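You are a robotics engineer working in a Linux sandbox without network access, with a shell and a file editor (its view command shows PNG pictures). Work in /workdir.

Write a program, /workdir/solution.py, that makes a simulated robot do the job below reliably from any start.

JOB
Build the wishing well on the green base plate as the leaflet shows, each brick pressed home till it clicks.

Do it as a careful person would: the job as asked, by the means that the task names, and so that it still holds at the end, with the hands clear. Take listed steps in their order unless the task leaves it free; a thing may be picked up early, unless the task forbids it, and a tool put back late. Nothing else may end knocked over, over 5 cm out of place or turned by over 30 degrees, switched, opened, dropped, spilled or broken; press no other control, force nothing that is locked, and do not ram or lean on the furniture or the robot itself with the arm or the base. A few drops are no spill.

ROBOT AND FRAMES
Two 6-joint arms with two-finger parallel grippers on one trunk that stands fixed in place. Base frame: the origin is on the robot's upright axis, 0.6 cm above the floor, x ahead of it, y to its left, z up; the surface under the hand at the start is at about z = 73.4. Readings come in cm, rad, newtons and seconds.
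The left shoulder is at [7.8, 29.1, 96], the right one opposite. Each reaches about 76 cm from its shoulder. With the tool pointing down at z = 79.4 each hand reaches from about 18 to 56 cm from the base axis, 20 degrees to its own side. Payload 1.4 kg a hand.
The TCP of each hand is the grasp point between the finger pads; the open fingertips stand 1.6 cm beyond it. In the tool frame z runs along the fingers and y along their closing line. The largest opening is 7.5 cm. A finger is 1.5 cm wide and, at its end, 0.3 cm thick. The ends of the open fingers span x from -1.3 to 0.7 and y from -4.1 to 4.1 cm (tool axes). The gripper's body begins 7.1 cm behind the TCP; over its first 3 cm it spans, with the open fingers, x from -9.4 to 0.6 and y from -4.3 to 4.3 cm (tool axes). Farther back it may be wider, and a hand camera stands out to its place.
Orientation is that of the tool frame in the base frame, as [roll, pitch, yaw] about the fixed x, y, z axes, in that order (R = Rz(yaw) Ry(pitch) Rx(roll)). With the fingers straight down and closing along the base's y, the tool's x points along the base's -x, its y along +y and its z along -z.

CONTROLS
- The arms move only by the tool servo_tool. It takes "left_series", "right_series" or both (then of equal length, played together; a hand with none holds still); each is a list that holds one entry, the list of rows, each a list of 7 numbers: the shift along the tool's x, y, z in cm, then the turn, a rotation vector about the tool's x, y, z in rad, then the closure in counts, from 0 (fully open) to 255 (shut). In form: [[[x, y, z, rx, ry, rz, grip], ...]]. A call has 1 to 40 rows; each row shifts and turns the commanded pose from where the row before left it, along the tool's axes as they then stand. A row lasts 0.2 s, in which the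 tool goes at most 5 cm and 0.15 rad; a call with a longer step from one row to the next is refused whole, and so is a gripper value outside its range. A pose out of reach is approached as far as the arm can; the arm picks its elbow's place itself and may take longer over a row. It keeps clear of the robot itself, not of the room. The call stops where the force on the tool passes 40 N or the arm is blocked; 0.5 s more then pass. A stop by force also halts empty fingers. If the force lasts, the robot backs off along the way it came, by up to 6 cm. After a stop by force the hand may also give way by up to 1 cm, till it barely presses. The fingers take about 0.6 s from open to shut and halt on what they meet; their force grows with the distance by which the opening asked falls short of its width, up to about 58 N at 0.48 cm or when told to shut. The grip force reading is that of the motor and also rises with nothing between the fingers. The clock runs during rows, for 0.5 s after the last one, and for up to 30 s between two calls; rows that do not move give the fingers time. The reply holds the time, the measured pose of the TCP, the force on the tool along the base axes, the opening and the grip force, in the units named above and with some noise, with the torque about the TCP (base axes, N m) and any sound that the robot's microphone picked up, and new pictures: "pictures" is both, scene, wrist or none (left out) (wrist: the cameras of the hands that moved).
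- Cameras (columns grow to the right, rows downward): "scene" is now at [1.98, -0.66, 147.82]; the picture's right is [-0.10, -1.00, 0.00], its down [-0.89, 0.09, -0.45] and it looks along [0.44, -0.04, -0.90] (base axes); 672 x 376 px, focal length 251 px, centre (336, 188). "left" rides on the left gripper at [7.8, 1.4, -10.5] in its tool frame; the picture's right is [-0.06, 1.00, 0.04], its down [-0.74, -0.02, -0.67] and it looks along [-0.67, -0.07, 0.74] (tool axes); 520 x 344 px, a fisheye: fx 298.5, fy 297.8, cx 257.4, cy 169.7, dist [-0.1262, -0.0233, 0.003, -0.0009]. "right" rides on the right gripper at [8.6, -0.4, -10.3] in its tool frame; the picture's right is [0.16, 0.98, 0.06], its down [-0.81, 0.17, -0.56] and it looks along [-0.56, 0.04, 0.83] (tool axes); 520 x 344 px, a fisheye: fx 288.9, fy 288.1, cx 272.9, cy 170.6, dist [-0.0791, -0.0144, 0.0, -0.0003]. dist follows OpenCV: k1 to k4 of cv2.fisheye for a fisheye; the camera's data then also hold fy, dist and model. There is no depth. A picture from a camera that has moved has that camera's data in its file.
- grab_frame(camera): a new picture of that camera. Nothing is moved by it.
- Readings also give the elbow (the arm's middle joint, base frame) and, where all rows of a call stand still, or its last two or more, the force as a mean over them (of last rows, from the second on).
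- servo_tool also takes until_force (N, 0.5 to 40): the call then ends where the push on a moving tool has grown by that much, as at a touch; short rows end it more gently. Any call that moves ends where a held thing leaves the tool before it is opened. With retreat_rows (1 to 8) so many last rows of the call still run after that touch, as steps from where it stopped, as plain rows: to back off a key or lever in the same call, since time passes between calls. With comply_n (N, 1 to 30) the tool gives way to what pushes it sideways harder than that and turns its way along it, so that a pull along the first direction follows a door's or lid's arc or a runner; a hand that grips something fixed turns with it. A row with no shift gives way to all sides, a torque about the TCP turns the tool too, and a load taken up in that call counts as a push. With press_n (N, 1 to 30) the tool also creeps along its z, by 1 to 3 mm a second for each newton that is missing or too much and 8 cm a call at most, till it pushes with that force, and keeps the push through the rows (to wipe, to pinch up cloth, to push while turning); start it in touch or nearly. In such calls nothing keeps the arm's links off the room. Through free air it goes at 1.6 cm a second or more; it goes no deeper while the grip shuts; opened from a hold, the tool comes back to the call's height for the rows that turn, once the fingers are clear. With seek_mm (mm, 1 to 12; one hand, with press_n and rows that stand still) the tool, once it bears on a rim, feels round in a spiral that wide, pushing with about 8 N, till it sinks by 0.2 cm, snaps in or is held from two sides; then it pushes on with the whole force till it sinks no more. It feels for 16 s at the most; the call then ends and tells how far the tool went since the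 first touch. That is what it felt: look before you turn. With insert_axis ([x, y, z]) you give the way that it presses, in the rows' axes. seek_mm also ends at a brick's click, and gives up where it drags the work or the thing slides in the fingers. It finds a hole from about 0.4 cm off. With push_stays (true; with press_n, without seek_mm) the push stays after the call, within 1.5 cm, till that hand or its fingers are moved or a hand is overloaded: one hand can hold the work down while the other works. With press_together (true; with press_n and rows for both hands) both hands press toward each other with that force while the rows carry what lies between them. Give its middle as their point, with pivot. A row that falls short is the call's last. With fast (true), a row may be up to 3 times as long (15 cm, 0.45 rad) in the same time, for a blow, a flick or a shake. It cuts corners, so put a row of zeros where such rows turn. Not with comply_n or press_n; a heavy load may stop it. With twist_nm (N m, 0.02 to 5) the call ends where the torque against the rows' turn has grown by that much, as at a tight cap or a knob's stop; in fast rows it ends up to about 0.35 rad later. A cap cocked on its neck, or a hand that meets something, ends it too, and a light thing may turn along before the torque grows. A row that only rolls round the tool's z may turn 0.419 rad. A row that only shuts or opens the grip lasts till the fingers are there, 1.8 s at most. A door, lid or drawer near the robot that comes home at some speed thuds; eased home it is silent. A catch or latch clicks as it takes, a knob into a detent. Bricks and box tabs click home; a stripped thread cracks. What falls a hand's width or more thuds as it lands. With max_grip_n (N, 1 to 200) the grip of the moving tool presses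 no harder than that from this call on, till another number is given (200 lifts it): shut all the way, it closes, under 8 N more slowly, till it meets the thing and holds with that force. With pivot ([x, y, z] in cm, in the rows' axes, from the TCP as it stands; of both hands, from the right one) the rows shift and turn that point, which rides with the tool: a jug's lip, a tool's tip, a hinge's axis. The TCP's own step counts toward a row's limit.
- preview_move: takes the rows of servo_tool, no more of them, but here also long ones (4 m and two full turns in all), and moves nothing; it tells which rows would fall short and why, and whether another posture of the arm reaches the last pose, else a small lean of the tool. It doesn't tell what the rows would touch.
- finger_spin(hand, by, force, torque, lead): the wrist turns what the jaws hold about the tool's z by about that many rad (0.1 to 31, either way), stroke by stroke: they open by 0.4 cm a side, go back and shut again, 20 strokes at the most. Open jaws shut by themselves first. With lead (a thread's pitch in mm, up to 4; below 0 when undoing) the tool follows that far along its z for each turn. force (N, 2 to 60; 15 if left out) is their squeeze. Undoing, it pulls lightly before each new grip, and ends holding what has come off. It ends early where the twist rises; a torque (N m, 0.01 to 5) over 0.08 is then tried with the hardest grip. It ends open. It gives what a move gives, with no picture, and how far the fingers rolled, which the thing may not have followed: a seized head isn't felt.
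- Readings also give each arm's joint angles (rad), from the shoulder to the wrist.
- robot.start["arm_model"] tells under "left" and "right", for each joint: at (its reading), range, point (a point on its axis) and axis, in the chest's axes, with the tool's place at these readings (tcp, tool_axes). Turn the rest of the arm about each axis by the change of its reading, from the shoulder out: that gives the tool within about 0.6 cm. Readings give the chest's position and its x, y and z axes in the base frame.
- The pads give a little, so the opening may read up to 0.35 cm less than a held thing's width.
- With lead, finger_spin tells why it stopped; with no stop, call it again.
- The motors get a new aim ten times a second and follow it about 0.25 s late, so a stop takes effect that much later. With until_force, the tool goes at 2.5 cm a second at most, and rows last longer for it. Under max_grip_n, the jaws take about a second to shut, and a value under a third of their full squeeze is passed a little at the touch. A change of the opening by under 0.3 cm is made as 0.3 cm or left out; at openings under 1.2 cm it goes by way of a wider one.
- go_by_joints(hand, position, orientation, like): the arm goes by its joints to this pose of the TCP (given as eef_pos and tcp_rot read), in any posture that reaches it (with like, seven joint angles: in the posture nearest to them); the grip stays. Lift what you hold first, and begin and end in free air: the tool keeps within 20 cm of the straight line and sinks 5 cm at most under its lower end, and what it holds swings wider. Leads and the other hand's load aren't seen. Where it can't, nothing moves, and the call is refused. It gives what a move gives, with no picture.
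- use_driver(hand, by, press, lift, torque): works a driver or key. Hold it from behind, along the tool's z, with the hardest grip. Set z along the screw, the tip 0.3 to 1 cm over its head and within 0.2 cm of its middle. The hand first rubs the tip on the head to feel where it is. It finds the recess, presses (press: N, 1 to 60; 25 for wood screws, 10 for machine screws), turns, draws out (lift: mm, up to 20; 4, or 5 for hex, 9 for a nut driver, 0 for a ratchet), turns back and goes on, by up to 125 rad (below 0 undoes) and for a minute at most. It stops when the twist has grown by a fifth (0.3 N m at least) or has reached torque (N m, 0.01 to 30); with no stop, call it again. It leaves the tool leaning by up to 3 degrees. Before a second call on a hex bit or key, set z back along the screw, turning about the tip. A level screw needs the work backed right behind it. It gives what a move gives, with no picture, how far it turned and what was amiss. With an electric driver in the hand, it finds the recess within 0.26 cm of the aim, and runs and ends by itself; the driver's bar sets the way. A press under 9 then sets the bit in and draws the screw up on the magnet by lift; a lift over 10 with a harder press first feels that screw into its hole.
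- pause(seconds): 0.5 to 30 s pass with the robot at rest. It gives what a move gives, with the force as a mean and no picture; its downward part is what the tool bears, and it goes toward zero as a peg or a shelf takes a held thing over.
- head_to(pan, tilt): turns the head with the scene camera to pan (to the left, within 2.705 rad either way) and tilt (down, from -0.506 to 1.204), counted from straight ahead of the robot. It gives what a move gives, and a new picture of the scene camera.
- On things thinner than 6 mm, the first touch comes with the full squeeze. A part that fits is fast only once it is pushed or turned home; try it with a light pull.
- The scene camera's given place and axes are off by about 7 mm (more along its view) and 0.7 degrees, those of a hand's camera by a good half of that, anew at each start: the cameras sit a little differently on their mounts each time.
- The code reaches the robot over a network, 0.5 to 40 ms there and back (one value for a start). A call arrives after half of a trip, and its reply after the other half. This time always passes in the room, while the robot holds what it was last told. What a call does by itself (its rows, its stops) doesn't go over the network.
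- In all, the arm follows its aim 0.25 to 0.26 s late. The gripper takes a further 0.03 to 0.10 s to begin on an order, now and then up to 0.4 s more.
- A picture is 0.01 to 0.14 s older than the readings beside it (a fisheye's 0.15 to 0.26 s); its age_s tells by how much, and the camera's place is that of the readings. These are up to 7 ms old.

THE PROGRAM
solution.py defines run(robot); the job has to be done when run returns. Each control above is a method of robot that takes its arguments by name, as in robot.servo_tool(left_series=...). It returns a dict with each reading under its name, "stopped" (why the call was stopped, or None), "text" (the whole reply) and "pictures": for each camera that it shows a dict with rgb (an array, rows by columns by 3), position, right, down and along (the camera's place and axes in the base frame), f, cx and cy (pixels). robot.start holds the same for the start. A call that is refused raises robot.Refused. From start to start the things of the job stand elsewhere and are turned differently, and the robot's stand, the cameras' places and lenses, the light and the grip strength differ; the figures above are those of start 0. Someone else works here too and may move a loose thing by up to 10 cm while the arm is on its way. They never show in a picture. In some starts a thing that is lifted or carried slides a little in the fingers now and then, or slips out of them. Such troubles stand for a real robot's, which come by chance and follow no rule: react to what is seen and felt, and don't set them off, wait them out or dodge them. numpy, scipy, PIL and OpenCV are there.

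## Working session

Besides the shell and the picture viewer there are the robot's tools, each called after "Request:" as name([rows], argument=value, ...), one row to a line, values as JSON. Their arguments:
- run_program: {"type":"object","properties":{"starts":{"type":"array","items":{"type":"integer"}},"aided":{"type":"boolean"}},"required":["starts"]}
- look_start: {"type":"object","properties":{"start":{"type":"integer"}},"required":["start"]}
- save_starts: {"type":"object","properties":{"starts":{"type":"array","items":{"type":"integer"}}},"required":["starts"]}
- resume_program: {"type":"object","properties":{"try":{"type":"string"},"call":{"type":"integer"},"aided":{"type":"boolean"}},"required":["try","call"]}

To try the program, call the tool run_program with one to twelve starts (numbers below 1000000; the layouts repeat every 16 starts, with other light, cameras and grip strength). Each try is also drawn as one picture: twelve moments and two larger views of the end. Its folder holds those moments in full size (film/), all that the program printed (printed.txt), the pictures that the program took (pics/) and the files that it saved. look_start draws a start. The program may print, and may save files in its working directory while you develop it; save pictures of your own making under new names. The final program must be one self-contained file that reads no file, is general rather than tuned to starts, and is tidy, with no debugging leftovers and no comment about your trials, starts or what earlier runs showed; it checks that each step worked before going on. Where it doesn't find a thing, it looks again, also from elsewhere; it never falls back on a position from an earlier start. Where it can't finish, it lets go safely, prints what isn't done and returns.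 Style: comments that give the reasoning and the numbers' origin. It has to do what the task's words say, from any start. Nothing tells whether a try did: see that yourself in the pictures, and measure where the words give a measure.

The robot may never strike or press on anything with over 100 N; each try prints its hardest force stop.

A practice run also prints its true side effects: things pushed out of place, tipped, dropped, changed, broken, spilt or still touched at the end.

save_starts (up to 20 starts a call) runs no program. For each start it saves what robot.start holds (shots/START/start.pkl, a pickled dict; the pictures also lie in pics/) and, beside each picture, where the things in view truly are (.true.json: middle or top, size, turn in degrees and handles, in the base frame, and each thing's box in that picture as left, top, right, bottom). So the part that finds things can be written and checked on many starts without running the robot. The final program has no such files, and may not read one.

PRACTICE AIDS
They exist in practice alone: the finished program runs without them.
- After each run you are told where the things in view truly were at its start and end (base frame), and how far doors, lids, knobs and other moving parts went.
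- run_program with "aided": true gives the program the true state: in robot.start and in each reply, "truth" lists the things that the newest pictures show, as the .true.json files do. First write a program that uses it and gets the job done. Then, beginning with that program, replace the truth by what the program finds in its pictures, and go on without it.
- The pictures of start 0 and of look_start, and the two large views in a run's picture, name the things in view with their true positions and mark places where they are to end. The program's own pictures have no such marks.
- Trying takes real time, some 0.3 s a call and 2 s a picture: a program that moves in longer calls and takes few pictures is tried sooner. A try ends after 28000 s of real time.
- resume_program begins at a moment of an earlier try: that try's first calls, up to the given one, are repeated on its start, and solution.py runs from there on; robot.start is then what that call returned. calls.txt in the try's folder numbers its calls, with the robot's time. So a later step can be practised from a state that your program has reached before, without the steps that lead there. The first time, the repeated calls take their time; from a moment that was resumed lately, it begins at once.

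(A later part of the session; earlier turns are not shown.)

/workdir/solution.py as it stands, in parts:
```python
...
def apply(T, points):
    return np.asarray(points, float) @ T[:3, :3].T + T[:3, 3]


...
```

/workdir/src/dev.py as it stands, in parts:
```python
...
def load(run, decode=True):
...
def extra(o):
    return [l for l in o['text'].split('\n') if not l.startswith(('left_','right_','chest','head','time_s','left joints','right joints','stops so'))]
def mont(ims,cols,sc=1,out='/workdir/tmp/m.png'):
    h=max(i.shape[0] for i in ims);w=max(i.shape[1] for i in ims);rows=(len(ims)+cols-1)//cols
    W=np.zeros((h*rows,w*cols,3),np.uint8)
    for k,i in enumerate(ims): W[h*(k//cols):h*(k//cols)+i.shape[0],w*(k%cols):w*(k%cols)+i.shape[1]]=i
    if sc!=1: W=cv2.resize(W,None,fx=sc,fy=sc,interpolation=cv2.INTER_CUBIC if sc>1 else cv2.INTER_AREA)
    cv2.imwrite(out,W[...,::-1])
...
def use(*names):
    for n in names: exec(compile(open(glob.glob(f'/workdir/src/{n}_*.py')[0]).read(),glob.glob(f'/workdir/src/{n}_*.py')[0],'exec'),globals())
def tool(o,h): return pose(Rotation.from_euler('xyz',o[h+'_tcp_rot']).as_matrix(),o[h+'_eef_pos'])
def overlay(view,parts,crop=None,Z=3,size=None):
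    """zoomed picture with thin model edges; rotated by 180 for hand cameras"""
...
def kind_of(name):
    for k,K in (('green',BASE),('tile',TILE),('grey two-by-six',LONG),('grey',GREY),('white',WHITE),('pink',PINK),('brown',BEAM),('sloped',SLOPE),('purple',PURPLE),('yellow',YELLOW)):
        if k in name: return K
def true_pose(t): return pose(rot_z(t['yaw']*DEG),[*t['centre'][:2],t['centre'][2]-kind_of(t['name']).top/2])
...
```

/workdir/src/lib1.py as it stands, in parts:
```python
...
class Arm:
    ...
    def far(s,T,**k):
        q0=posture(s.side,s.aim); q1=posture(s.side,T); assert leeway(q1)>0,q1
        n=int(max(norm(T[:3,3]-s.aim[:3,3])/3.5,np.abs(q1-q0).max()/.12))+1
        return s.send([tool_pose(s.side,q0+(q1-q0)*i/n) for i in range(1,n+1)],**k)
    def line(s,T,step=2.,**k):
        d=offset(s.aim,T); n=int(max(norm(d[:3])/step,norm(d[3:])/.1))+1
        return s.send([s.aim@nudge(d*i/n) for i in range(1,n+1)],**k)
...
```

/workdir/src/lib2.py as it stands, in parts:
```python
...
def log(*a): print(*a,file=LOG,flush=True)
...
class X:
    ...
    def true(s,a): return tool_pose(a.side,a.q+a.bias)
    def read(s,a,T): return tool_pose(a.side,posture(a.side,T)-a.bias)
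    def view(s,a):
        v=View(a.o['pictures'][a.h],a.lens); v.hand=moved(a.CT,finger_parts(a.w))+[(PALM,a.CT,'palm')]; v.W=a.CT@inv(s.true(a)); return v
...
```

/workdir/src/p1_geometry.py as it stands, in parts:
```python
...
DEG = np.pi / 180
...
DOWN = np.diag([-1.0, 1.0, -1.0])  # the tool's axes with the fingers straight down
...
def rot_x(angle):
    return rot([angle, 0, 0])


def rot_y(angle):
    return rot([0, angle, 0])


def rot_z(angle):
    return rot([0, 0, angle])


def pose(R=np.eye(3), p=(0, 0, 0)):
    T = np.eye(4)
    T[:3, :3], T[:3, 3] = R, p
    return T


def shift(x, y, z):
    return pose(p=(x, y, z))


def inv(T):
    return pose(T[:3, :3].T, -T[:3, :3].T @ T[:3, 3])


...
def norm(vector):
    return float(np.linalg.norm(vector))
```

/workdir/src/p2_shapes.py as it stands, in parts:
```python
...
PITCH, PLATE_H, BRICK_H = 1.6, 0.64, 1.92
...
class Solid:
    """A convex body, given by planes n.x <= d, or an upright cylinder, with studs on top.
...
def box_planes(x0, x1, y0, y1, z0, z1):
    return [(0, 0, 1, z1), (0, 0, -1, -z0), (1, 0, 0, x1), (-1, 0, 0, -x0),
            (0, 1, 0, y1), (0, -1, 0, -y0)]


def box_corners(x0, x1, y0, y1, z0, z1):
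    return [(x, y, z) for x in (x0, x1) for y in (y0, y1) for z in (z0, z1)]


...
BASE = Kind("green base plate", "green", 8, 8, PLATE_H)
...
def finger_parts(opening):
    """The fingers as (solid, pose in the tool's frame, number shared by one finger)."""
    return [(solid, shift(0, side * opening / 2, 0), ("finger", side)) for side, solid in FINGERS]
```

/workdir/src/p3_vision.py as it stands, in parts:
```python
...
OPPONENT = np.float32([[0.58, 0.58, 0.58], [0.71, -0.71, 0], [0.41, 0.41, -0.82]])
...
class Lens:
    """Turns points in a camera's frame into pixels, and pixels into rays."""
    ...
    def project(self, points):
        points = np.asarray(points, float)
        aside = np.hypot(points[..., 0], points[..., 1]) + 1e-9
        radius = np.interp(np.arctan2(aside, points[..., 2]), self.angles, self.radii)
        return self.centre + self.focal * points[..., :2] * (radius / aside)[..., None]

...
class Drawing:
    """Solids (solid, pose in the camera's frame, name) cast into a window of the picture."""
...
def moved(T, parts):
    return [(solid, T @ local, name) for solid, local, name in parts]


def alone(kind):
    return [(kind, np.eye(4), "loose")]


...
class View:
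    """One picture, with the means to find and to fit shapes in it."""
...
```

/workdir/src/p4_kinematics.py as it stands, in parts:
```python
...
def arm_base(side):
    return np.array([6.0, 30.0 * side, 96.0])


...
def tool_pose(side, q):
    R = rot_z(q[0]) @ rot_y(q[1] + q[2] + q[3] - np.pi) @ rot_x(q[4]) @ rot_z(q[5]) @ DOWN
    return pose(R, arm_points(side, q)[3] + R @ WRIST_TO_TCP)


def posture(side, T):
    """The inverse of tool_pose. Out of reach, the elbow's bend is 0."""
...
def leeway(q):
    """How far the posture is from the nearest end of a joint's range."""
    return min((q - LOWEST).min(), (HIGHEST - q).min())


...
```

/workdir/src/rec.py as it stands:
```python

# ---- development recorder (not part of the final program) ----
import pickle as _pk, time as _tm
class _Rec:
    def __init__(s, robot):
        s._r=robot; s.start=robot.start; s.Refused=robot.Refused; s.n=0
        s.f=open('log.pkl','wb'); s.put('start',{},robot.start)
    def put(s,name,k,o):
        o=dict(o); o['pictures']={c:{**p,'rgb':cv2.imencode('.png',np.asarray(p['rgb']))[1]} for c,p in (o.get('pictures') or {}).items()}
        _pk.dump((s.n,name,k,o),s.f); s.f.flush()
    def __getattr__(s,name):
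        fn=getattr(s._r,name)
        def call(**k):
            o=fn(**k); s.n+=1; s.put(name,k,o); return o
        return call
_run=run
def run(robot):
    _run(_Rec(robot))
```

```bash
cd /workdir && head -12 runs/010_start0/exp.txt | cut -c1-200; cat runs/010_start0/printed.txt; sed -n 12,24p runs/010_start0/calls.txt | cut -c1-200; cat > tmp/a.py <<'E'
exec(open('src/dev.py').read())
L=load('runs/010_start0')
for n,_,k,o in L[15:22]: print(n,o['right_opening'],o['right_grasp_force'],o['right_eef_pos'],extra(o))
mont([o['pictures']['right']['rgb'][::-1,::-1] for n,_,k,o in L[13:22] if 'right' in o['pictures']][:3],3,.8)
E
python tmp/a.py
```

```text
fingers left 0.889795918367347 164.57012023925782 [ -1.9   3.0  -0.4 mm |  0.3 -0.6  0.1]
fingers right 0.7923728813559322 108.88516845703126 [ -1.2  -0.8  -9.8 mm |  0.2 -0.3  0.1]
 see grey 2x2 brick right [ -0.5 -10.0   5.3 mm |  0.0  0.3  1.3] 6.913720321655273
 see grey 2x2 brick right [  4.0  -6.6   5.6 mm | -0.2  0.1  4.5] 9.615646743774413
 grasp [  4.8   2.3  -3.6 mm |  0.6 -1.0 -0.0]
 opening 0.0
   20 hover    [  3.1  -0.1  16.8 mm | -0.6  0.7  1.7] inhand [ -1.0   0.2  -3.1 mm | -0.4  0.1  2.0] z 79.27 F [0. 0. 1.] P [ 40.14 -11.9   74.07] 1.00 630 56 
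   21 near     [  4.8  -0.3   6.3 mm |  1.4 -0.7  0.3] inhand [  0.8  -0.1   0.2 mm |  1.3 -0.3  0.4] z 78.22 F [-1. -0. -0.] P [ 40.17 -11.89  74.11] 1.00 679 68 
   22 near     [  1.3   0.3   2.0 mm |  0.8 -0.6 -1.6] inhand [ -1.0   0.1  -2.7 mm |  0.8 -0.2 -1.5] z 78.05 F [ 2.  1. -1.] P [ 40.21 -12.02  74.1 ] 1.00 693 64 
   23 near     [  1.3   0.2   3.2 mm |  0.4  0.7  0.4] inhand [ -0.5   0.0  -3.0 mm |  0.3  0.7  0.5] z 78.46 F [ 1.  1. -0.] P [ 40.2  -12.01  74.08] 1.00 692 64 
   24 near     [  4.0   0.6   7.4 mm |  0.4  0.3 -0.7] inhand [  1.2   0.1   0.7 mm |  0.4  0.4 -0.5] z 78.81 F [-1. -1. -0.] P [ 40.16 -11.99  74.06] 1.00 656 62 
   28 touch  [  0.7   0.1   4.2 mm | -0.1  0.9 -2.1] Fz 0.8 dP [ 0.2 -0.4]
12 49.4 s head_to
13 53.9 s servo_tool
14 56.1 s servo_tool
15 58.1 s servo_tool
16 59.5 s servo_tool
17 60.4 s servo_tool
18 61.7 s servo_tool
19 63.8 s servo_tool
20 65.4 s servo_tool
21 66.8 s servo_tool
22 67.9 s servo_tool
23 69.2 s servo_tool
24 70.4 s servo_tool
15 5.1 0.0 [51.22, -18.31, 76.71] []
16 5.1 0.1 [52.26, -18.15, 77.33] []
17 0.0 40.6 [52.41, -18.1, 77.52] []
18 0.0 40.3 [52.43, -17.85, 83.68] []
19 0.0 40.1 [38.97, -9.63, 83.05] []
20 0.0 39.9 [38.9, -9.41, 79.27] []
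21 0.0 40.4 [38.88, -9.4, 78.22] []
```

```bash
cd /workdir && export OMP_NUM_THREADS=1 && cat > tmp/a.py <<'E'
exec(open('src/dev.py').read()); use('p1','p2','p3','p4')
run='runs/007_start19'; L=load(run); B=pickle.load(open('tmp/bias.pkl','rb')); ims=[]
def box(*a): return Solid(box_planes(*a),box_corners(*a))
for n,_,k,o in [e for e in L if 'left' in e[3]['pictures']][-3:]:
    v=View(o['pictures']['left'],Lens(o['pictures']['left']))
    TL,TR=[tool_pose(s,posture(s,tool(o,h))+B[run,h][0]) for h,s in(('left',1),('right',-1))]
    X=B[run,'left'][1]@inv(TL)@TR
    ims.append(overlay(v,moved(X,finger_parts(7.5))+[(box(-2,2,-2,2,-2.5,0),X@inv(B[run,'right'][1]),'c'),(box(-9.4,.6,-4.3,4.3,-10.1,-7.1),X,'b')],(0,0,520,344),1))
mont(ims,3)
E
python tmp/a.py
```

```text
(no output)
```

View /workdir/tmp/m.png

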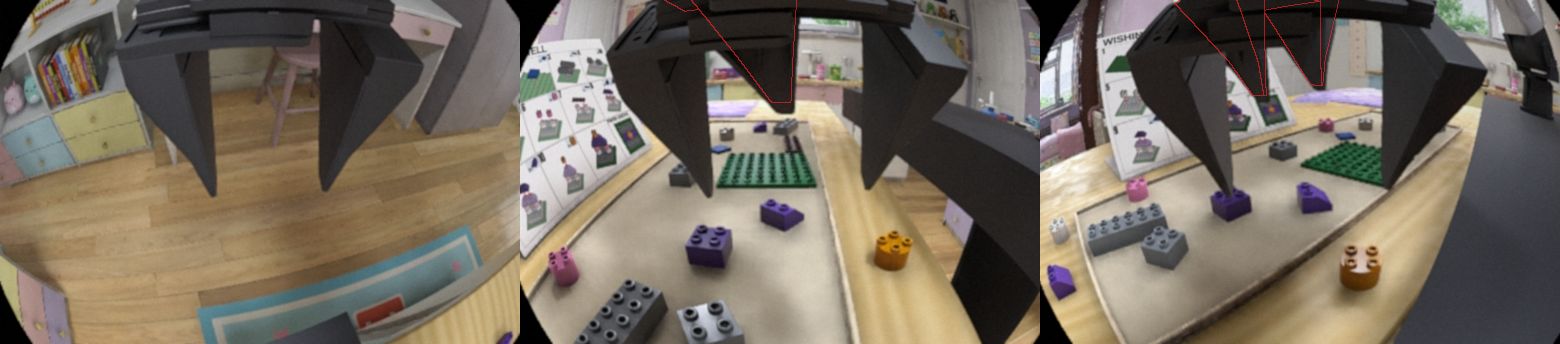

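```bash
cd /workdir && export OMP_NUM_THREADS=1 && cat tmp/list.py | head -12; cat > tmp/reach.py <<'E'
exec(open('src/dev.py').read()); use('p1','p2','p3','p4')
import json
for s in range(16):
    T=json.load(open(glob.glob(f'shots/{s}/pics/*scene.true.json')[0])); T=T if isinstance(T,list) else T.get('things',T); out=[]
    for t in T:
        K=kind_of(t['name'])
        if K in(None,BASE): continue
        B=true_pose(t); best=[]
        for side in(1,-1):
            d=B[:2,3]-arm_base(side)[:2]
            if norm(d)>72: continue
            yaws=np.arange(0,6.28,np.pi/(6 if K.form=='round' else 2 if K.period<2 else 1))
            for lean in (0,5,-5,10,-10,15,-15,20,-20,30,-30):
                for y in yaws:
                    for phi in range(0,60,5):
                        G=pose(rot_z(y)@rot_y(-phi*DEG)@rot_x(lean*DEG)@DOWN,[0,0,.9])@shift(0,0,-1.6)
                        if leeway(posture(side,B@G))>.04 and leeway(posture(side,shift(0,0,2)@B@G))>.0: best.append((abs(lean)*2+phi+5*max(0,phi-30),phi,lean,round(norm(d)))); break
                if best and min(best)[0]<=20: break
        b=min(best) if best else (999,)
        if b[0]>20: out.append((K.name.split()[1],b[1:]))
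    print(s,out)
E
python tmp/reach.py
```

```text
import json,glob,pickle,sys
for s in range(16):
    seen={}
    for c in ['scene','right','left']:
        for t in json.load(open(f'shots/{s}/pics/000_{c}.true.json'))['things']:
            seen[(t['name'],tuple(t.get('centre',t.get('top',[0]))))]=t
    d=pickle.load(open(f'shots/{s}/start.pkl','rb'))
    print('START',s,len(seen),d['left_eef_pos'],d['right_eef_pos'],d['head pan, tilt'],d['chest position'],d['pictures']['scene']['f'])
    for k,t in sorted(seen.items()):
        print('  ',t['name'],t.get('centre'),t['size'],t['yaw'],t['tilt'],t['foot_top_z'],[x for x in t if x not in('name','centre','size','yaw','tilt','foot_top_z','box')])
0 []
1 [('round', (30, 0, 61))]
2 []
3 []
4 [('tile', (25, 0, 60)), ('2x6', (30, 0, 61)), ('2x2', (0, -15, 60)), ('slope', (30, -5, 61)), ('slope', (20, 5, 58))]
5 [('2x6', (0, -15, 60)), ('2x2', (30, 0, 58))]
6 []
7 [('slope', (0, 30, 66))]
8 []
9 []
10 []
11 []
12 []
13 []
14 [('tile', (30, 0, 60)), ('2x2', (0, -30, 65)), ('round', (0, -30, 66)), ('round', (0, -30, 66)), ('slope', (25, 0, 58))]
15 []
```

```bash
cd /workdir && cat > tmp/e4.py <<'E'
def run(robot):
    a=Arm(robot,'right'); p=np.array([37.,-41]); az=np.arctan2(p[1]+30,p[0]-6)
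    print(np.array(apply(inv(a.T),robot.start['pictures']['right']['position'])))
    for lean,roll in ((0,0),(40,0),(60,0),(75,0),(45,-90),(55,-90),(70,-90),(55,-55),(30,90),(45,90),(60,90)):
        R=rot_z(az)@rot_x(lean*DEG)@rot_z(roll*DEG)@DOWN
        if leeway(posture(-1,pose(R,[*p,90])))<0 or leeway(posture(-1,pose(R,[*p,75])))<0: print('skip',lean,roll); continue
        a.far(pose(R,[*p,90]),g=255); z=87
        while z>73:
            z-=1.3; a.line(pose(R,[*p,z]),step=.8,still=0)
            if a.T[2,3]-z>1.2: break
        print(lean,roll,'z',a.T[2,3],'down in tool',-a.T[2,:3],a.F)
        if (lean,roll) in((70,-90),(75,0)): robot.head_to(pan=-.8,tilt=1.0)
        a.line(pose(R,[*p,90]))
E
cat src/p[14]_*.py src/lib1.py tmp/e4.py src/rec.py > solution.py
```

```text
(no output)
```

Request:
run_program(starts=[8], aided=true)

```text
start 8: the program ran to its end; ended at 107 s after 87 calls; force stops 0; side effects: none; picture: runs/011_start8/film.png
truly, at the start (base frame, cm): green base plate middle [38.7, 4.9, 75.7], turned 83.0 degrees; blue two-by-two building tile middle [48.3, -12.7, 75.5], turned -159.0 degrees; grey two-by-six brick middle [38.9, -29.7, 76.4], turned -20.0 degrees; grey two-by-six brick middle [47.2, 28.8, 76.4], turned 178.0 degrees; grey two-by-two brick middle [37.8, 23.5, 76.4], turned -67.0 degrees; grey two-by-two brick middle [42.8, 18.2, 76.4], turned 44.0 degrees; white round brick middle [32.0, 31.4, 76.4], turned 15.0 degrees; white round brick middle [39.8, 35.7, 76.4], turned -30.0 degrees; pink round brick middle [44.2, -23.8, 76.4], turned 162.0 degrees; pink round brick middle [50.1, 11.2, 76.4], turned 108.0 degrees; brown two-by-six building plate middle [36.2, -8.6, 75.7], turned -163.0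 degrees; purple two-by-two brick middle [24.2, 36.0, 75.9], turned 138.0 degrees; purple two-by-two sloped brick middle [26.3, -19.8, 75.9], turned -16.0 degrees; purple two-by-two sloped brick middle [27.1, 0.3, 75.9], turned 156.0 degrees; purple two-by-two sloped brick middle [23.4, 28.6, 75.9], turned -32.0 degrees; purple two-by-two sloped brick middle [51.8, -2.7, 76.4], turned 168.0 degrees
truly, at the end (base frame, cm): green base plate middle [38.7, 4.9, 75.7], turned 83.0 degrees; blue two-by-two building tile middle [48.3, -12.7, 75.5], turned -159.0 degrees; grey two-by-six brick middle [38.9, -29.7, 76.4], turned -20.0 degrees; grey two-by-six brick middle [47.2, 28.8, 76.4], turned 178.0 degrees; grey two-by-two brick middle [37.8, 23.5, 76.4], turned -67.0 degrees; grey two-by-two brick middle [42.8, 18.2, 76.4], turned 44.0 degrees; white round brick middle [32.0, 31.4, 76.4], turned 15.0 degrees; white round brick middle [39.8, 35.7, 76.4], turned -30.0 degrees; pink round brick middle [44.2, -23.8, 76.4], turned 162.0 degrees; pink round brick middle [50.1, 11.2, 76.4], turned 108.0 degrees; brown two-by-six building plate middle [36.2, -8.6, 75.7], turned -163.0 degrees; purple two-by-two brick middle [24.2, 36.0, 75.9], turned 138.0 degrees; purple two-by-two sloped brick middle [26.3, -19.8, 75.9], turned -16.0 degrees; purple two-by-two sloped brick middle [27.1, 0.3, 75.9], turned 156.0 degrees; purple two-by-two sloped brick middle [23.4, 28.6, 75.9], turned -32.0 degrees; purple two-by-two sloped brick middle [51.8, -2.7, 76.4], turned 168.0 degrees
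[  8.48  -1.36 -10.49]
0 0 z 76.25 down in tool [-0.  0.  1.] [-2.9  0.3 15.2]
40 0 z 76.35 down in tool [-0.01 -0.67  0.75] [-3.7 -1.9 12. ]
60 0 z 76.26 down in tool [-0.03 -0.88  0.48] [-2.3 -2.5  6.8]
skip 75 0
45 -90 z 77.97 down in tool [-0.71  0.    0.7 ] [-2.3  1.6  8.7]
55 -90 z 79.99 down in tool [-0.83  0.03  0.56] [-3.2  2.4 10.8]
skip 70 -90
55 -55 z 79.43 down in tool [-0.68 -0.46  0.57] [-1.6  1.7  8.1]
30 90 z 76.41 down in tool [ 0.5  -0.    0.86] [-4.7 -0.2 19.6]
45 90 z 76.65 down in tool [0.71 0.   0.7 ] [-2.9 -0.9  7.7]
skip 60 90
```

```bash
cd /workdir && export OMP_NUM_THREADS=1 && cat >> src/dev.py <<'E'
def scenes():
    """(name, picture, truth) of scene pictures with parked arms, then of the starts"""
    import json; out=[]
    for run in sorted(glob.glob('/workdir/runs/007_*'))+['/workdir/runs/010_start%d'%s for s in(0,3,8)]:
        L=load(run,False); o=[o for n,c,k,o in L if c=='head_to'][0]; p=o['pictures']['scene']; p['rgb']=cv2.imdecode(p['rgb'],1)
        T=list(o['truth']); T+=[t for e in L for t in e[3].get('truth',[]) if 'yellow' in t['name']][:1]
        out.append((run[-7:],p,T))
    for s in range(16):
        out.append((str(s),pickle.load(open(f'/workdir/shots/{s}/start.pkl','rb'))['pictures']['scene'],json.load(open(f'/workdir/shots/{s}/pics/000_scene.true.json'))['things']))
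    return out
E
cat > tmp/a.py <<'E'
exec(open('src/dev.py').read()); use('p1','p2','p3','p4')
ims=[]
S=scenes()
for name,p,T in S[:7]+[S[7+4],S[7+13]]:
    v=View(p,Lens(p)); X,Y=np.mgrid[85:15:-.25,62:-66:-.25]
    uv=v.lens.project(apply(inv(v.stated),np.stack([X,Y,X*0+75.3],-1)))
    ims.append(cv2.remap(v.rgb,np.float32(uv),None,cv2.INTER_LINEAR))
mont(ims,3)
E
python tmp/a.py
```

```text
(no output)
```

View /workdir/tmp/m.png

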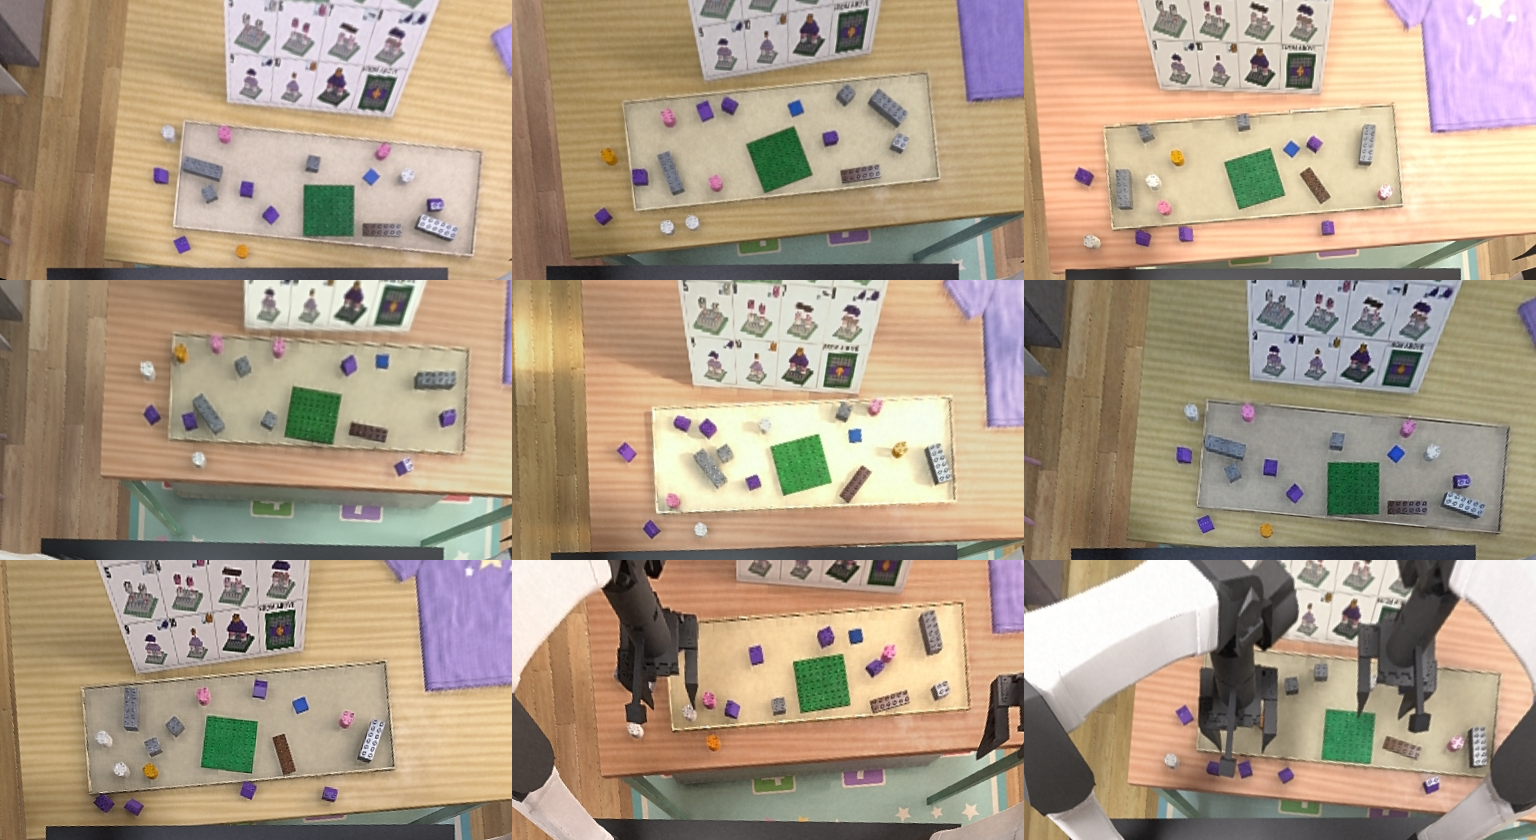

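```bash
cd /workdir && export OMP_NUM_THREADS=1 && cat > src/p5_survey.py <<'E'
# --------------------------------------------------------------------------------------
# The lie of the table: the base plate, the tray, and spots that may be bricks
# --------------------------------------------------------------------------------------

CELL = 0.25  # of the table's map, in cm; about one pixel of the scene camera
AHEAD, ACROSS = np.mgrid[-34:28:CELL, -62:62:CELL]  # the map's cells, about the base plate


def disc(diameter):
    return cv2.getStructuringElement(cv2.MORPH_ELLIPSE, (int(diameter / CELL) | 1,) * 2)


def green_mask(view):
    red, green, blue = cv2.split(np.float32(cv2.GaussianBlur(view.rgb, (0, 0), 0.8)))
    mask = np.uint8((green - red > 10 + 0.1 * green) & (green > blue))
    return ndimage.binary_fill_holes(cv2.morphologyEx(mask, cv2.MORPH_CLOSE, np.ones((5, 5))))


def on_level(view, pixels, z):
    """Where the pixels' rays meet the level z."""
    rays = view.lens.rays(pixels) @ view.camera[:3, :3].T
    eye = view.camera[:3, 3]
    return eye + rays * (z - eye[2]) / np.minimum(rays[..., 2:], -0.05)


def green_squares(view, z):
    """Poses for the green patches that have about the base plate's size, the best first."""
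    red, green, _ = cv2.split(np.float32(view.rgb))
    labels, count = ndimage.label(green_mask(view))
    found = []
    for index in np.flatnonzero(np.bincount(labels.ravel())[1:] > 150) + 1:
        patch = labels == index
        points = on_level(view, np.argwhere(patch)[:, ::-1], z + PLATE_H / 2)[:, :2]
        centre, size, angle = cv2.minAreaRect(np.float32(points))
        misfit = np.abs(np.log((np.array(size) + 0.1) / (8 * PITCH))).sum()
        paleness = np.median(red[patch] / (green[patch] + 1))
        if misfit < 0.7:
            found.append((misfit + paleness, pose(rot_z(angle * DEG), (*centre, z))))
    return [T for _, T in sorted(found, key=lambda entry: entry[0])]


def table_map(view, frame, height, image=None):
    """The picture as from straight above, on the cells of a level over the frame."""
    cells = np.stack([AHEAD, ACROSS, np.full_like(AHEAD, height)], -1)
    pixels = view.lens.project(apply(inv(view.camera) @ frame, cells))
    return cv2.remap(view.rgb if image is None else image, np.float32(pixels), None,
                     cv2.INTER_LINEAR)


def creases(image, axis):
    """Sharp lines across an axis of the map; soft shadows give none."""
    order = (2, 0, 0) if axis == 0 else (0, 2, 0)
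    return np.linalg.norm(ndimage.gaussian_filter(np.float32(image), (1.3, 1.3, 0), order), axis=2)


def first_line(profile, places, start, way):
    """The place of the first peak of a profile from start on, in one direction."""
    ahead = np.flatnonzero((places - start) * way > 0)[::way]
    calm = np.median(profile[np.abs(places) < 2 * abs(start)].clip(max=np.percentile(profile, 30)))
    over = ahead[profile[ahead] > 2.5 * calm + 0.8]
    if len(over) == 0:
        return places[ahead[-1]]
    near = np.abs(places - places[over[0]] - 0.6 * way) < 0.9
    return np.average(places[near], weights=profile[near] ** 2)


class Tray:
    """The shallow tray round the base plate. The leaflet's stand rises just behind it."""

    def __init__(self, view, plate):
        middle = np.abs(ACROSS[0]) < 28

        def profile(angle):
            image = table_map(view, pose(rot_z(angle), plate[:3, 3]), 0.5)
            return np.percentile(creases(image[:, middle], 0), 35, axis=1)

        angle = 0.0
        for step in (4, 1, 0.25):  # its long sides give the sharpest profile at its angle
            angle = max(angle + np.arange(-4, 5) * step * DEG,
                        key=lambda angle: (profile(angle)[np.abs(AHEAD[:, 0]) < 20] ** 2).sum())
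        self.frame = pose(rot_z(angle), plate[:3, 3])
        self.near, self.far = (first_line(profile(angle), AHEAD[:, 0], 6 * way, way)
                               for way in (-1, 1))
        inside = (AHEAD[:, 0] > self.near + 1) & (AHEAD[:, 0] < self.far - 1)
        ends = np.percentile(creases(table_map(view, self.frame, 0.5)[inside], 1), 20, axis=0)
        self.right, self.left = (first_line(ends, ACROSS[0], 10 * way, way) for way in (-1, 1))

    def inset(self, ahead, across):
        """How far a place lies within the rim."""
        return np.minimum(np.minimum(ahead - self.near, self.far - ahead),
                          np.minimum(across - self.right, self.left - across))


def contrast_map(view, tray, hidden):
    """The table's map, and how far each cell's colour is from that of the ground about it."""
    image = table_map(view, tray.frame, 1.0)
    seen = table_map(view, tray.frame, 1.0, np.uint8(~hidden) * 255) == 255
    inside = tray.inset(AHEAD, ACROSS) > 0
    ground = image.copy()
    for zone in (inside, ~inside):
        near = zone & seen & (tray.inset(AHEAD, ACROSS) > -7)
        if near.any():
            ground[zone & ~seen] = np.median(image[near], axis=0)
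    ground = cv2.medianBlur(ground, int(13 / CELL) | 1)
    difference = (np.float32(image) - ground) @ OPPONENT.T * np.float32([1, 2.5, 2.5])
    contrast = np.linalg.norm(difference, axis=2) / (ground.mean(2) + 60)
    return image, cv2.GaussianBlur(np.float32(contrast * seen), (0, 0), 1), seen


def blobs(view, tray, hidden):
    """Patches of a brick's size that stand out: (middle, length, pixels, strength)."""
    image, contrast, _ = contrast_map(view, tray, hidden)
    broad = cv2.morphologyEx(contrast, cv2.MORPH_OPEN, disc(2.0))  # the rim is narrower
    broad[(tray.inset(AHEAD, ACROSS) < -17) | (AHEAD > tray.far + 2)] = 0
    colour = cv2.medianBlur(image, 5) @ OPPONENT[1:].T
    found = []
    while broad.max() > 0.07 and len(found) < 45:
        peak = np.unravel_index((cv2.GaussianBlur(broad, (0, 0), 3) * broad).argmax(), broad.shape)
        strength = float(broad[peak])
        away = np.hypot(AHEAD - AHEAD[peak], ACROSS - ACROSS[peak])
        alike = np.linalg.norm(colour - colour[peak], axis=2) < 14 + 0.4 * norm(colour[peak])
        labels, _ = ndimage.label((broad > 0.45 * strength) & alike & (away < 10))
        patch = labels == labels[peak]
        cells = np.c_[AHEAD[patch], ACROSS[patch]]
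        centre, size, angle = cv2.minAreaRect(np.float32(cells))
        if max(size) < 8 or norm(colour[peak]) > 55:  # no long brick, so one brick's worth
            patch &= away < 2.4
            centre, size, angle = cv2.minAreaRect(np.float32(np.c_[AHEAD[patch], ACROSS[patch]]))
        broad[cv2.dilate(np.uint8(patch), disc(1.5)) > 0] = 0
        broad = cv2.morphologyEx(broad, cv2.MORPH_OPEN, disc(2.0))
        if min(size) > 1.5:
            turn = rot_z((angle + 90 * (size[1] > size[0])) * DEG)
            found.append((tray.frame @ pose(turn, (*centre, 0)), max(size), image[patch], strength))
    return found


E
cat > tmp/sv.py <<'E'
exec(open('src/dev.py').read()); use('p1','p2','p3','p4','p5')
ims=[];S=scenes();out=[]
for name,p,T in S[:7]+[S[7+4],S[7+13]]:
    t0=time.time()
    v=View(p,Lens(p)); v.camera=v.stated; P0=true_pose([t for t in T if 'green' in t['name']][0])
    P=green_squares(v,P0[2,3])[0]; tray=Tray(v,P)
    hid=cv2.dilate(np.uint8(Drawing(v.lens,1,(0,0,*v.lens.size),moved(inv(v.camera)@P,alone(BASE))).part>=0),np.ones((5,5)))>0
    bl=blobs(v,tray,hid); im=table_map(v,tray.frame,1.0); px=lambda a,c:(int((c+62)*4),int((a+34)*4))
    cv2.rectangle(im,px(tray.near,tray.right),px(tray.far,tray.left),(255,0,0))
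    for B,l,pix,s in bl: cv2.circle(im,px(*apply(inv(tray.frame),B[:3,3])[:2]),int(l*2)+2,(0,0,255) if s>.2 else (0,200,200))
    miss=[];d=[]
    for t in T:
        K=kind_of(t['name'])
        if K is BASE: continue
        b=min(bl,key=lambda b:norm(b[0][:2,3]-P[:2,3]+P0[:2,3]-t['centre'][:2])); e=norm(b[0][:2,3]-P[:2,3]+P0[:2,3]-t['centre'][:2])
        if e>1.5 or (b[1]>8)!=(K.half[0]>2): miss.append((K.name,round(e,1),round(b[1],1)))
        else: d.append(e); out.append((K.colour,b[2],b[3]))
    print(name,(P-P0)[:2,3],'tray %.1f x %.1f'%(tray.far-tray.near,tray.left-tray.right),len(bl),'max err %.1f'%max(d),miss,'%.1fs'%(time.time()-t0))
    ims.append(im[::-1,::-1])
pickle.dump(out,open('tmp/scol.pkl','wb'))
mont(ims,3)
E
python tmp/sv.py
```

```text
start19 [-0.44  0.15] tray 26.3 x 99.8 45 max err 1.4 [] 0.7s
start22 [0.92 1.53] tray 26.7 x 76.6 45 max err 1.1 [] 0.6s
start27 [-1.01  1.96] tray 25.6 x 71.0 45 max err 1.1 [] 0.6s
start30 [0.32 0.29] tray 26.1 x 74.6 45 max err 1.3 [] 0.6s
_start0 [-0.35  1.68] tray 26.0 x 73.7 45 max err 1.2 [('white round brick', 2.1, 4.7)] 0.6s
_start3 [ 0.09 -0.06] tray 26.1 x 76.4 45 max err 0.6 [('grey 2x6 brick', 1.5, 12.7), ('grey 2x2 brick', 4.7, 12.2)] 0.6s
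_start8 [ 0.23 -0.14] tray 26.5 x 75.6 45 max err 0.7 [] 0.6s
4 [ 1.39 -0.68] tray 26.1 x 67.6 45 max err 0.9 [('grey 2x6 brick', 3.4, 8.3), ('brown 2x6 plate', 2.6, 13.3), ('purple slope', 2.2, 4.0)] 0.6s
13 [1.84 0.63] tray 26.1 x 35.3 45 max err 0.8 [('blue tile', 3.6, 10.3), ('grey 2x6 brick', 1.9, 10.2), ('grey 2x6 brick', 1.7, 4.5), ('white round brick', 1.1, 12.8), ('white round brick', 10.0, 2.4), ('pink round brick', 1.3, 18.4), ('brown 2x6 plate', 1.7, 12.2), ('purple slope', 8.8, 4.5)] 0.6s
```

View /workdir/tmp/m.png

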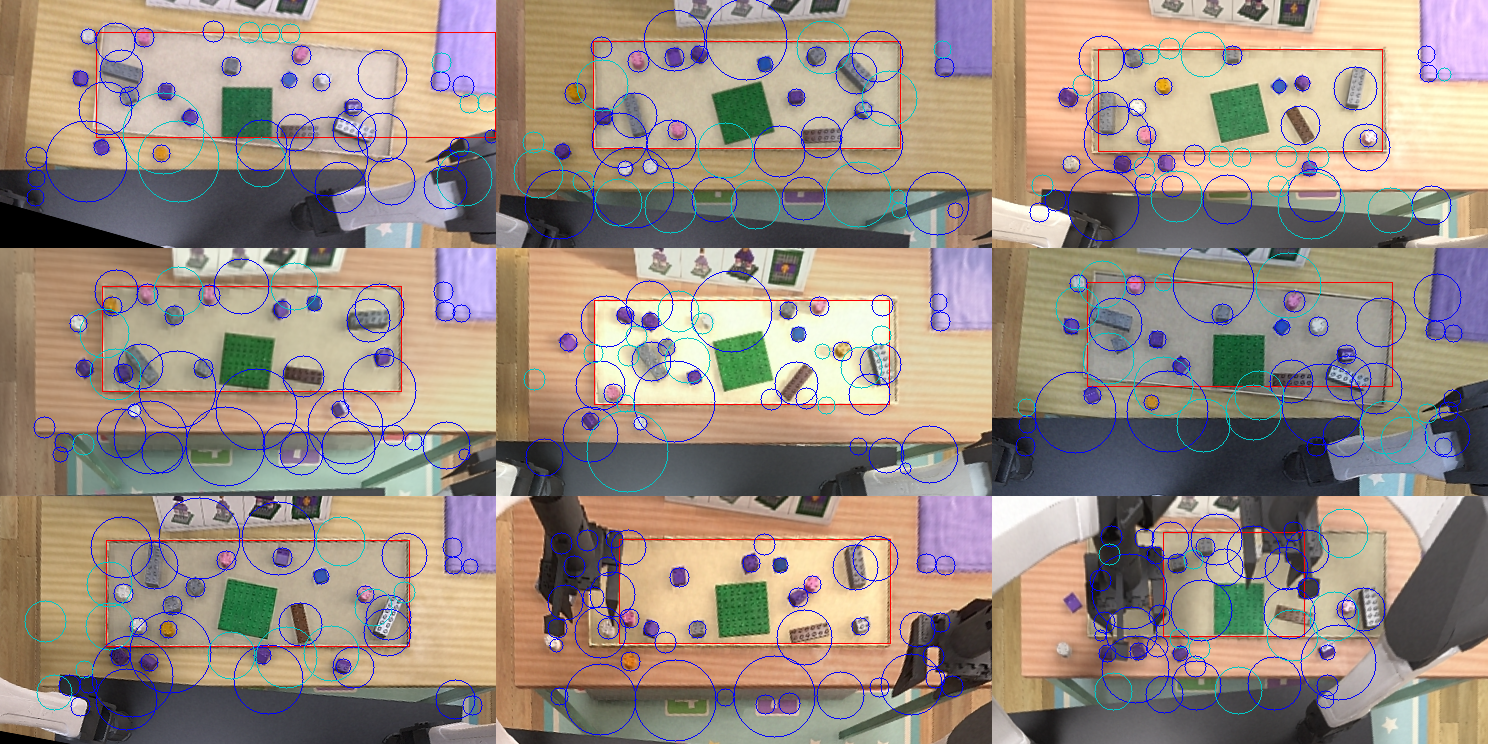

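```bash
cd /workdir && export OMP_NUM_THREADS=1 && python - <<'E'
s=open('src/p5_survey.py').read()
s=s.replace('''        angle = 0.0
        for step in (4, 1, 0.25):  # its long sides give the sharpest profile at its angle
            angle = max(angle + np.arange(-4, 5) * step * DEG,
                        key=lambda angle: (profile(angle)[np.abs(AHEAD[:, 0]) < 20] ** 2).sum())
''','''        angle, behind = 0.0, np.abs(AHEAD[:, 0] - 14) < 8
        for step, count in ((1.5, 14), (0.3, 3)):  # the far rim is sharpest at the right angle
            angle = max(angle + np.arange(-count, count + 1) * step * DEG,
                        key=lambda angle: (profile(angle)[behind] ** 2).sum())
''')
a=s.index('def contrast_map'); b=s.index('def blobs')
s=s[:a]+'''def unlike_ground(image, sample, zone):
    """How far each cell's colour is from that of a zone's ground, which varies smoothly.

    The ground is known by a sample of cells. Brightness counts for less, for the shadows."""
    tone = np.log(np.float32(image) + 20) @ OPPONENT.T * np.float32([0.5, 2, 2])
    ground = np.median(tone[sample], axis=0) if sample.any() else np.zeros(3, np.float32)
    for tolerance in (0.15, 0.08, 0.05):
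        weight = np.float32(zone * np.exp(-((tone - ground) ** 2).sum(2) / tolerance ** 2))
        sums = cv2.GaussianBlur(np.dstack([tone * weight[..., None], weight]), (0, 0), 2.5 / CELL)
        ground = (sums[..., :3] + 0.02 * ground) / (sums[..., 3:] + 0.02)
    return np.linalg.norm(tone - ground, axis=2)


def contrast_map(view, tray, hidden):
    """The table's map, each cell's contrast to the bare tray or table, and the cells seen."""
    image = table_map(view, tray.frame, 1.0)
    seen = table_map(view, tray.frame, 1.0, np.uint8(~hidden) * 255) == 255
    inset = tray.inset(AHEAD, ACROSS)
    on_tray = unlike_ground(image, seen & (inset > 1), seen & (inset > 0.7))
    on_table = unlike_ground(image, seen & (np.abs(inset + 2.2) < 1), seen & (inset < -0.9))
    contrast = np.minimum(on_tray + 9 * (inset < -1), on_table + 9 * (inset > 1))
    contrast = cv2.GaussianBlur(np.float32(contrast * seen), (0, 0), 1)
    # What is much broader than a brick is something else: cloth, the robot, the floor.
    broad = cv2.morphologyEx(np.uint8((contrast > 0.09) & (inset < 0)), cv2.MORPH_OPEN, disc(7.5))
    seen &= cv2.dilate(broad, disc(1.5)) == 0
    return image, contrast * seen, seen


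'''+s[b:]
s=s.replace('broad.max() > 0.07','broad.max() > 0.06')
open('src/p5_survey.py','w').write(s)
E
sed -i 's/(0,0,255) if s>.2 else (0,200,200))/(0,0,255) if s>.2 else (0,200,200) if s>.1 else (255,255,0))/' tmp/sv.py; python tmp/sv.py
```

```text
start19 [-0.44  0.15] tray 25.9 x 74.6 31 max err 1.3 [] 0.8s
start22 [0.92 1.53] tray 26.7 x 76.6 31 max err 1.2 [('yellow round brick', 0.7, 15.8)] 0.7s
start27 [-1.01  1.96] tray 25.6 x 71.0 39 max err 0.9 [] 0.7s
start30 [0.32 0.29] tray 26.0 x 74.6 33 max err 1.2 [] 0.7s
_start0 [-0.35  1.68] tray 26.0 x 73.7 36 max err 1.2 [('white round brick', 3.3, 4.5)] 0.7s
_start3 [ 0.09 -0.06] tray 26.6 x 75.4 33 max err 0.6 [] 0.7s
_start8 [ 0.23 -0.14] tray 26.5 x 75.6 29 max err 0.7 [('purple 2x2 brick', 5.8, 14.8), ('purple slope', 9.0, 3.9)] 0.7s
4 [ 1.39 -0.68] tray 26.1 x 67.6 43 max err 1.0 [('grey 2x6 brick', 9.4, 3.2), ('purple slope', 8.4, 3.8)] 0.8s
13 [1.84 0.63] tray 26.1 x 35.3 19 max err 1.0 [('blue tile', 3.6, 15.8), ('grey 2x6 brick', 7.4, 3.0), ('grey 2x6 brick', 18.0, 4.0), ('white round brick', 1.7, 10.5), ('white round brick', 19.7, 3.2), ('pink round brick', 2.0, 3.0), ('pink round brick', 10.2, 4.1), ('brown 2x6 plate', 2.2, 4.3), ('purple slope', 8.9, 3.2), ('purple slope', 21.6, 3.2)] 0.6s
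```

View /workdir/tmp/m.png

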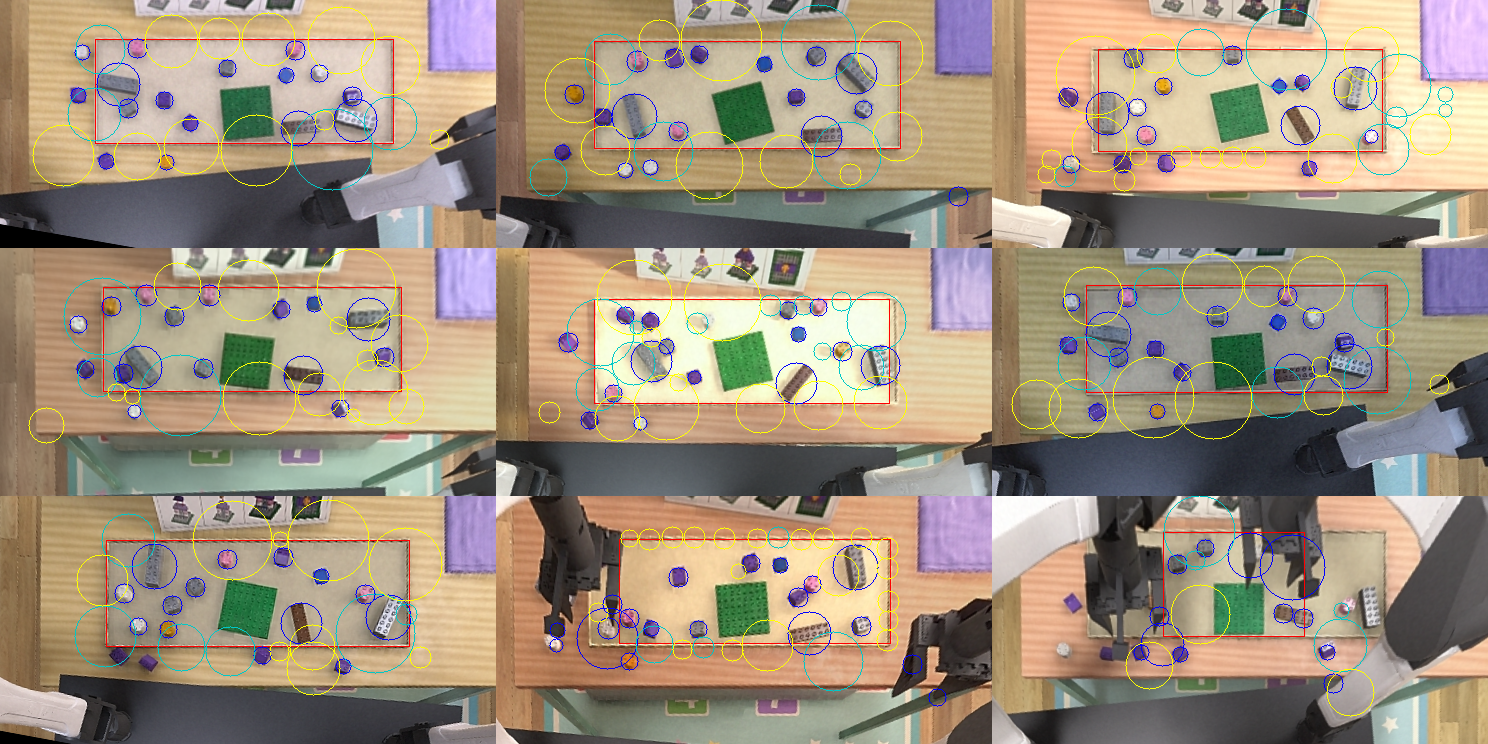

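```bash
cd /workdir && export OMP_NUM_THREADS=1 && python - <<'E'
s=open('src/p5_survey.py').read()
a=s.index('def unlike_ground')
s=s[:a]+'''def fetched(image, angle, distance):
    """The map with each cell taken from that far off in that direction."""
    move = np.array([np.sin(angle), np.cos(angle)]) * distance / CELL
    return cv2.warpAffine(image, np.c_[np.eye(2), -move], image.shape[1::-1],
                          borderMode=cv2.BORDER_REPLICATE)


def blobs(view, tray, hidden):
    """Patches of a brick's size that differ from what is round them on nearly all sides.

    Returns (pose, whether it is long, its pixels, strength) for each."""
    image = table_map(view, tray.frame, 1.0)
    seen = table_map(view, tray.frame, 1.0, np.uint8(~hidden) * 255) == 255
    tone = np.log(np.float32(image) + 20) @ OPPONENT.T * np.float32([0.7, 2, 2])
    # Studs speckle a brick, which tells it from a ground or a shadow of its own colour.
    speckle = np.abs(tone[..., 0] - cv2.GaussianBlur(tone[..., 0], (0, 0), 1.5)).clip(max=0.1)
    tone = np.dstack([cv2.medianBlur(tone, 5), 3 * cv2.medianBlur(speckle, 5)])
    tone = cv2.GaussianBlur(tone, (0, 0), 0.4 / CELL)
    angles = np.arange(24) * 15 * DEG
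    differs = [np.linalg.norm(tone - fetched(tone, angle, 2.8), axis=2) for angle in angles]
    # A quarter of the sides may be like the patch itself: a neighbour of the same colour.
    scores = [np.sort(differs, axis=0)[3:8].mean(0)]
    for k in range(12):
        sides = np.minimum(differs[k + 6], differs[k - 6])
        edges = [fetched(sides, angles[k], along) for along in np.arange(-3.3, 3.4, 1.1)]
        edges += [fetched(differs[end], angles[end], 3.3) for end in (k, k + 12)]
        scores.append(1.5 * np.sort(edges, axis=0)[:2].mean(0))  # outbids its own two ends
    scores = cv2.GaussianBlur(np.dstack(scores), (0, 0), 0.3 / CELL)
    inset = tray.inset(AHEAD, ACROSS)
    scores[~seen | (inset < -18) | (AHEAD > tray.far + 1)] = 0
    grounds = [np.median(tone[zone & seen], axis=0) for zone in (inset > 1, np.abs(inset + 2) < 1)
               if (zone & seen).any()]
    best, found = scores.max(2), []
    while best.max() > 0.05 and len(found) < 40:
        peak = np.unravel_index(best.argmax(), best.shape)
        k = int(scores[peak].argmax())
        turn = rot_z(angles[k - 1])
        along, aside = np.tensordot(turn[:2, :2].T, [AHEAD - AHEAD[peak], ACROSS - ACROSS[peak]], 1)
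        away = np.hypot((np.abs(along) - 3.2 * (k > 0)).clip(0), aside)
        # What doesn't lie on the colour of the tray or the table is hardly a brick.
        ring = tone[(away > 2.6) & (away < 3.6)]
        strange = np.percentile(np.min([np.linalg.norm(ring - ground, axis=1)
                                        for ground in grounds], axis=0, initial=1), 40)
        found.append((tray.frame @ pose(turn, (AHEAD[peak], ACROSS[peak], 0)), k > 0,
                      image[away < 1.6], float(best[peak] / (1 + (strange / 0.25) ** 4))))
        best[away < 3.0] = 0
    return [blob for blob in found if blob[3] > 0.04]


'''
s=s.replace("0.5)[inside], 1), 20, axis=0)","0.5)[inside], 1), 25, axis=0)")
a=s.index('def first_line'); b=s.index('class Tray')
s=s[:a]+'''def first_line(profile, places, start, end):
    """The place of a profile's first clear peak on the way from start to end."""
    way = int(np.sign(end))
    ahead = np.flatnonzero((places * way > start * way) & (places * way < end * way))[::way]
    calm = np.percentile(profile[ahead], 20)
    rise = (profile - calm).clip(0) + 1e-6
    first = ahead[np.argmax(rise[ahead] >= min(0.45 * rise[ahead].max(), 3))]
    near = np.abs(places - places[first] - 0.5 * way) < 0.9
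    return np.average(places[near], weights=rise[near] ** 2)


'''+s[b:]
s=s.replace("6 * way, way)","6 * way, 25 * way)").replace("10 * way, way) for way in (-1, 1))","10 * way, 55 * way)\n                                 for way in (-1, 1))")
a=s.index('def disc'); b=s.index('def green_mask'); s=s[:a]+s[b:]
open('src/p5_survey.py','w').write(s)
s=open('tmp/sv.py').read()
s=s.replace("int(l*2)+2","22 if l else 10").replace("(b[1]>8)","b[1]").replace("len(bl),","len(bl),'weakest %.2f'%min(o[2] for o in out[-len(d):]),")
open('tmp/sv.py','w').write(s)
E
python tmp/sv.py
```

```text
start19 [-0.44  0.15] tray 26.3 x 74.6 33 weakest 0.42 max err 1.4 [('grey 2x2 brick', 6.8, 1), ('white round brick', 8.6, 0)] 0.7s
start22 [0.92 1.53] tray 27.1 x 76.6 36 weakest 0.48 max err 1.5 [] 0.7s
start27 [-1.01  1.96] tray 25.9 x 73.6 35 weakest 0.19 max err 1.1 [('grey 2x2 brick', 1.8, 0)] 0.7s
start30 [0.32 0.29] tray 26.2 x 74.9 38 weakest 0.39 max err 1.5 [('purple slope', 1.7, 0)] 0.7s
_start0 [-0.35  1.68] tray 26.4 x 75.5 35 weakest 0.29 max err 1.5 [('grey 2x2 brick', 5.7, 1), ('white round brick', 14.8, 0)] 0.7s
_start3 [ 0.09 -0.06] tray 26.6 x 75.5 36 weakest 0.50 max err 1.3 [('grey 2x2 brick', 6.6, 1), ('grey 2x2 brick', 1.6, 0), ('white round brick', 8.7, 0)] 0.7s
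_start8 [ 0.23 -0.14] tray 26.5 x 75.8 37 weakest 0.08 max err 1.2 [('grey 2x2 brick', 6.1, 0), ('grey 2x2 brick', 10.4, 0), ('white round brick', 8.6, 0)] 0.7s
4 [ 1.39 -0.68] tray 26.4 x 67.6 28 weakest 0.36 max err 1.4 [('grey 2x6 brick', 1.7, 1), ('grey 2x6 brick', 7.8, 1), ('grey 2x2 brick', 2.0, 0), ('white round brick', 3.3, 0), ('pink round brick', 2.6, 1), ('purple slope', 8.1, 1)] 0.7s
13 [1.84 0.63] tray 26.6 x 55.6 32 weakest 0.06 max err 1.2 [('blue tile', 8.9, 1), ('grey 2x6 brick', 3.6, 1), ('grey 2x2 brick', 1.5, 0), ('grey 2x2 brick', 1.5, 0), ('white round brick', 2.8, 1), ('white round brick', 9.9, 1), ('pink round brick', 1.8, 0), ('pink round brick', 10.4, 0), ('purple slope', 7.9, 1)] 0.7s
```

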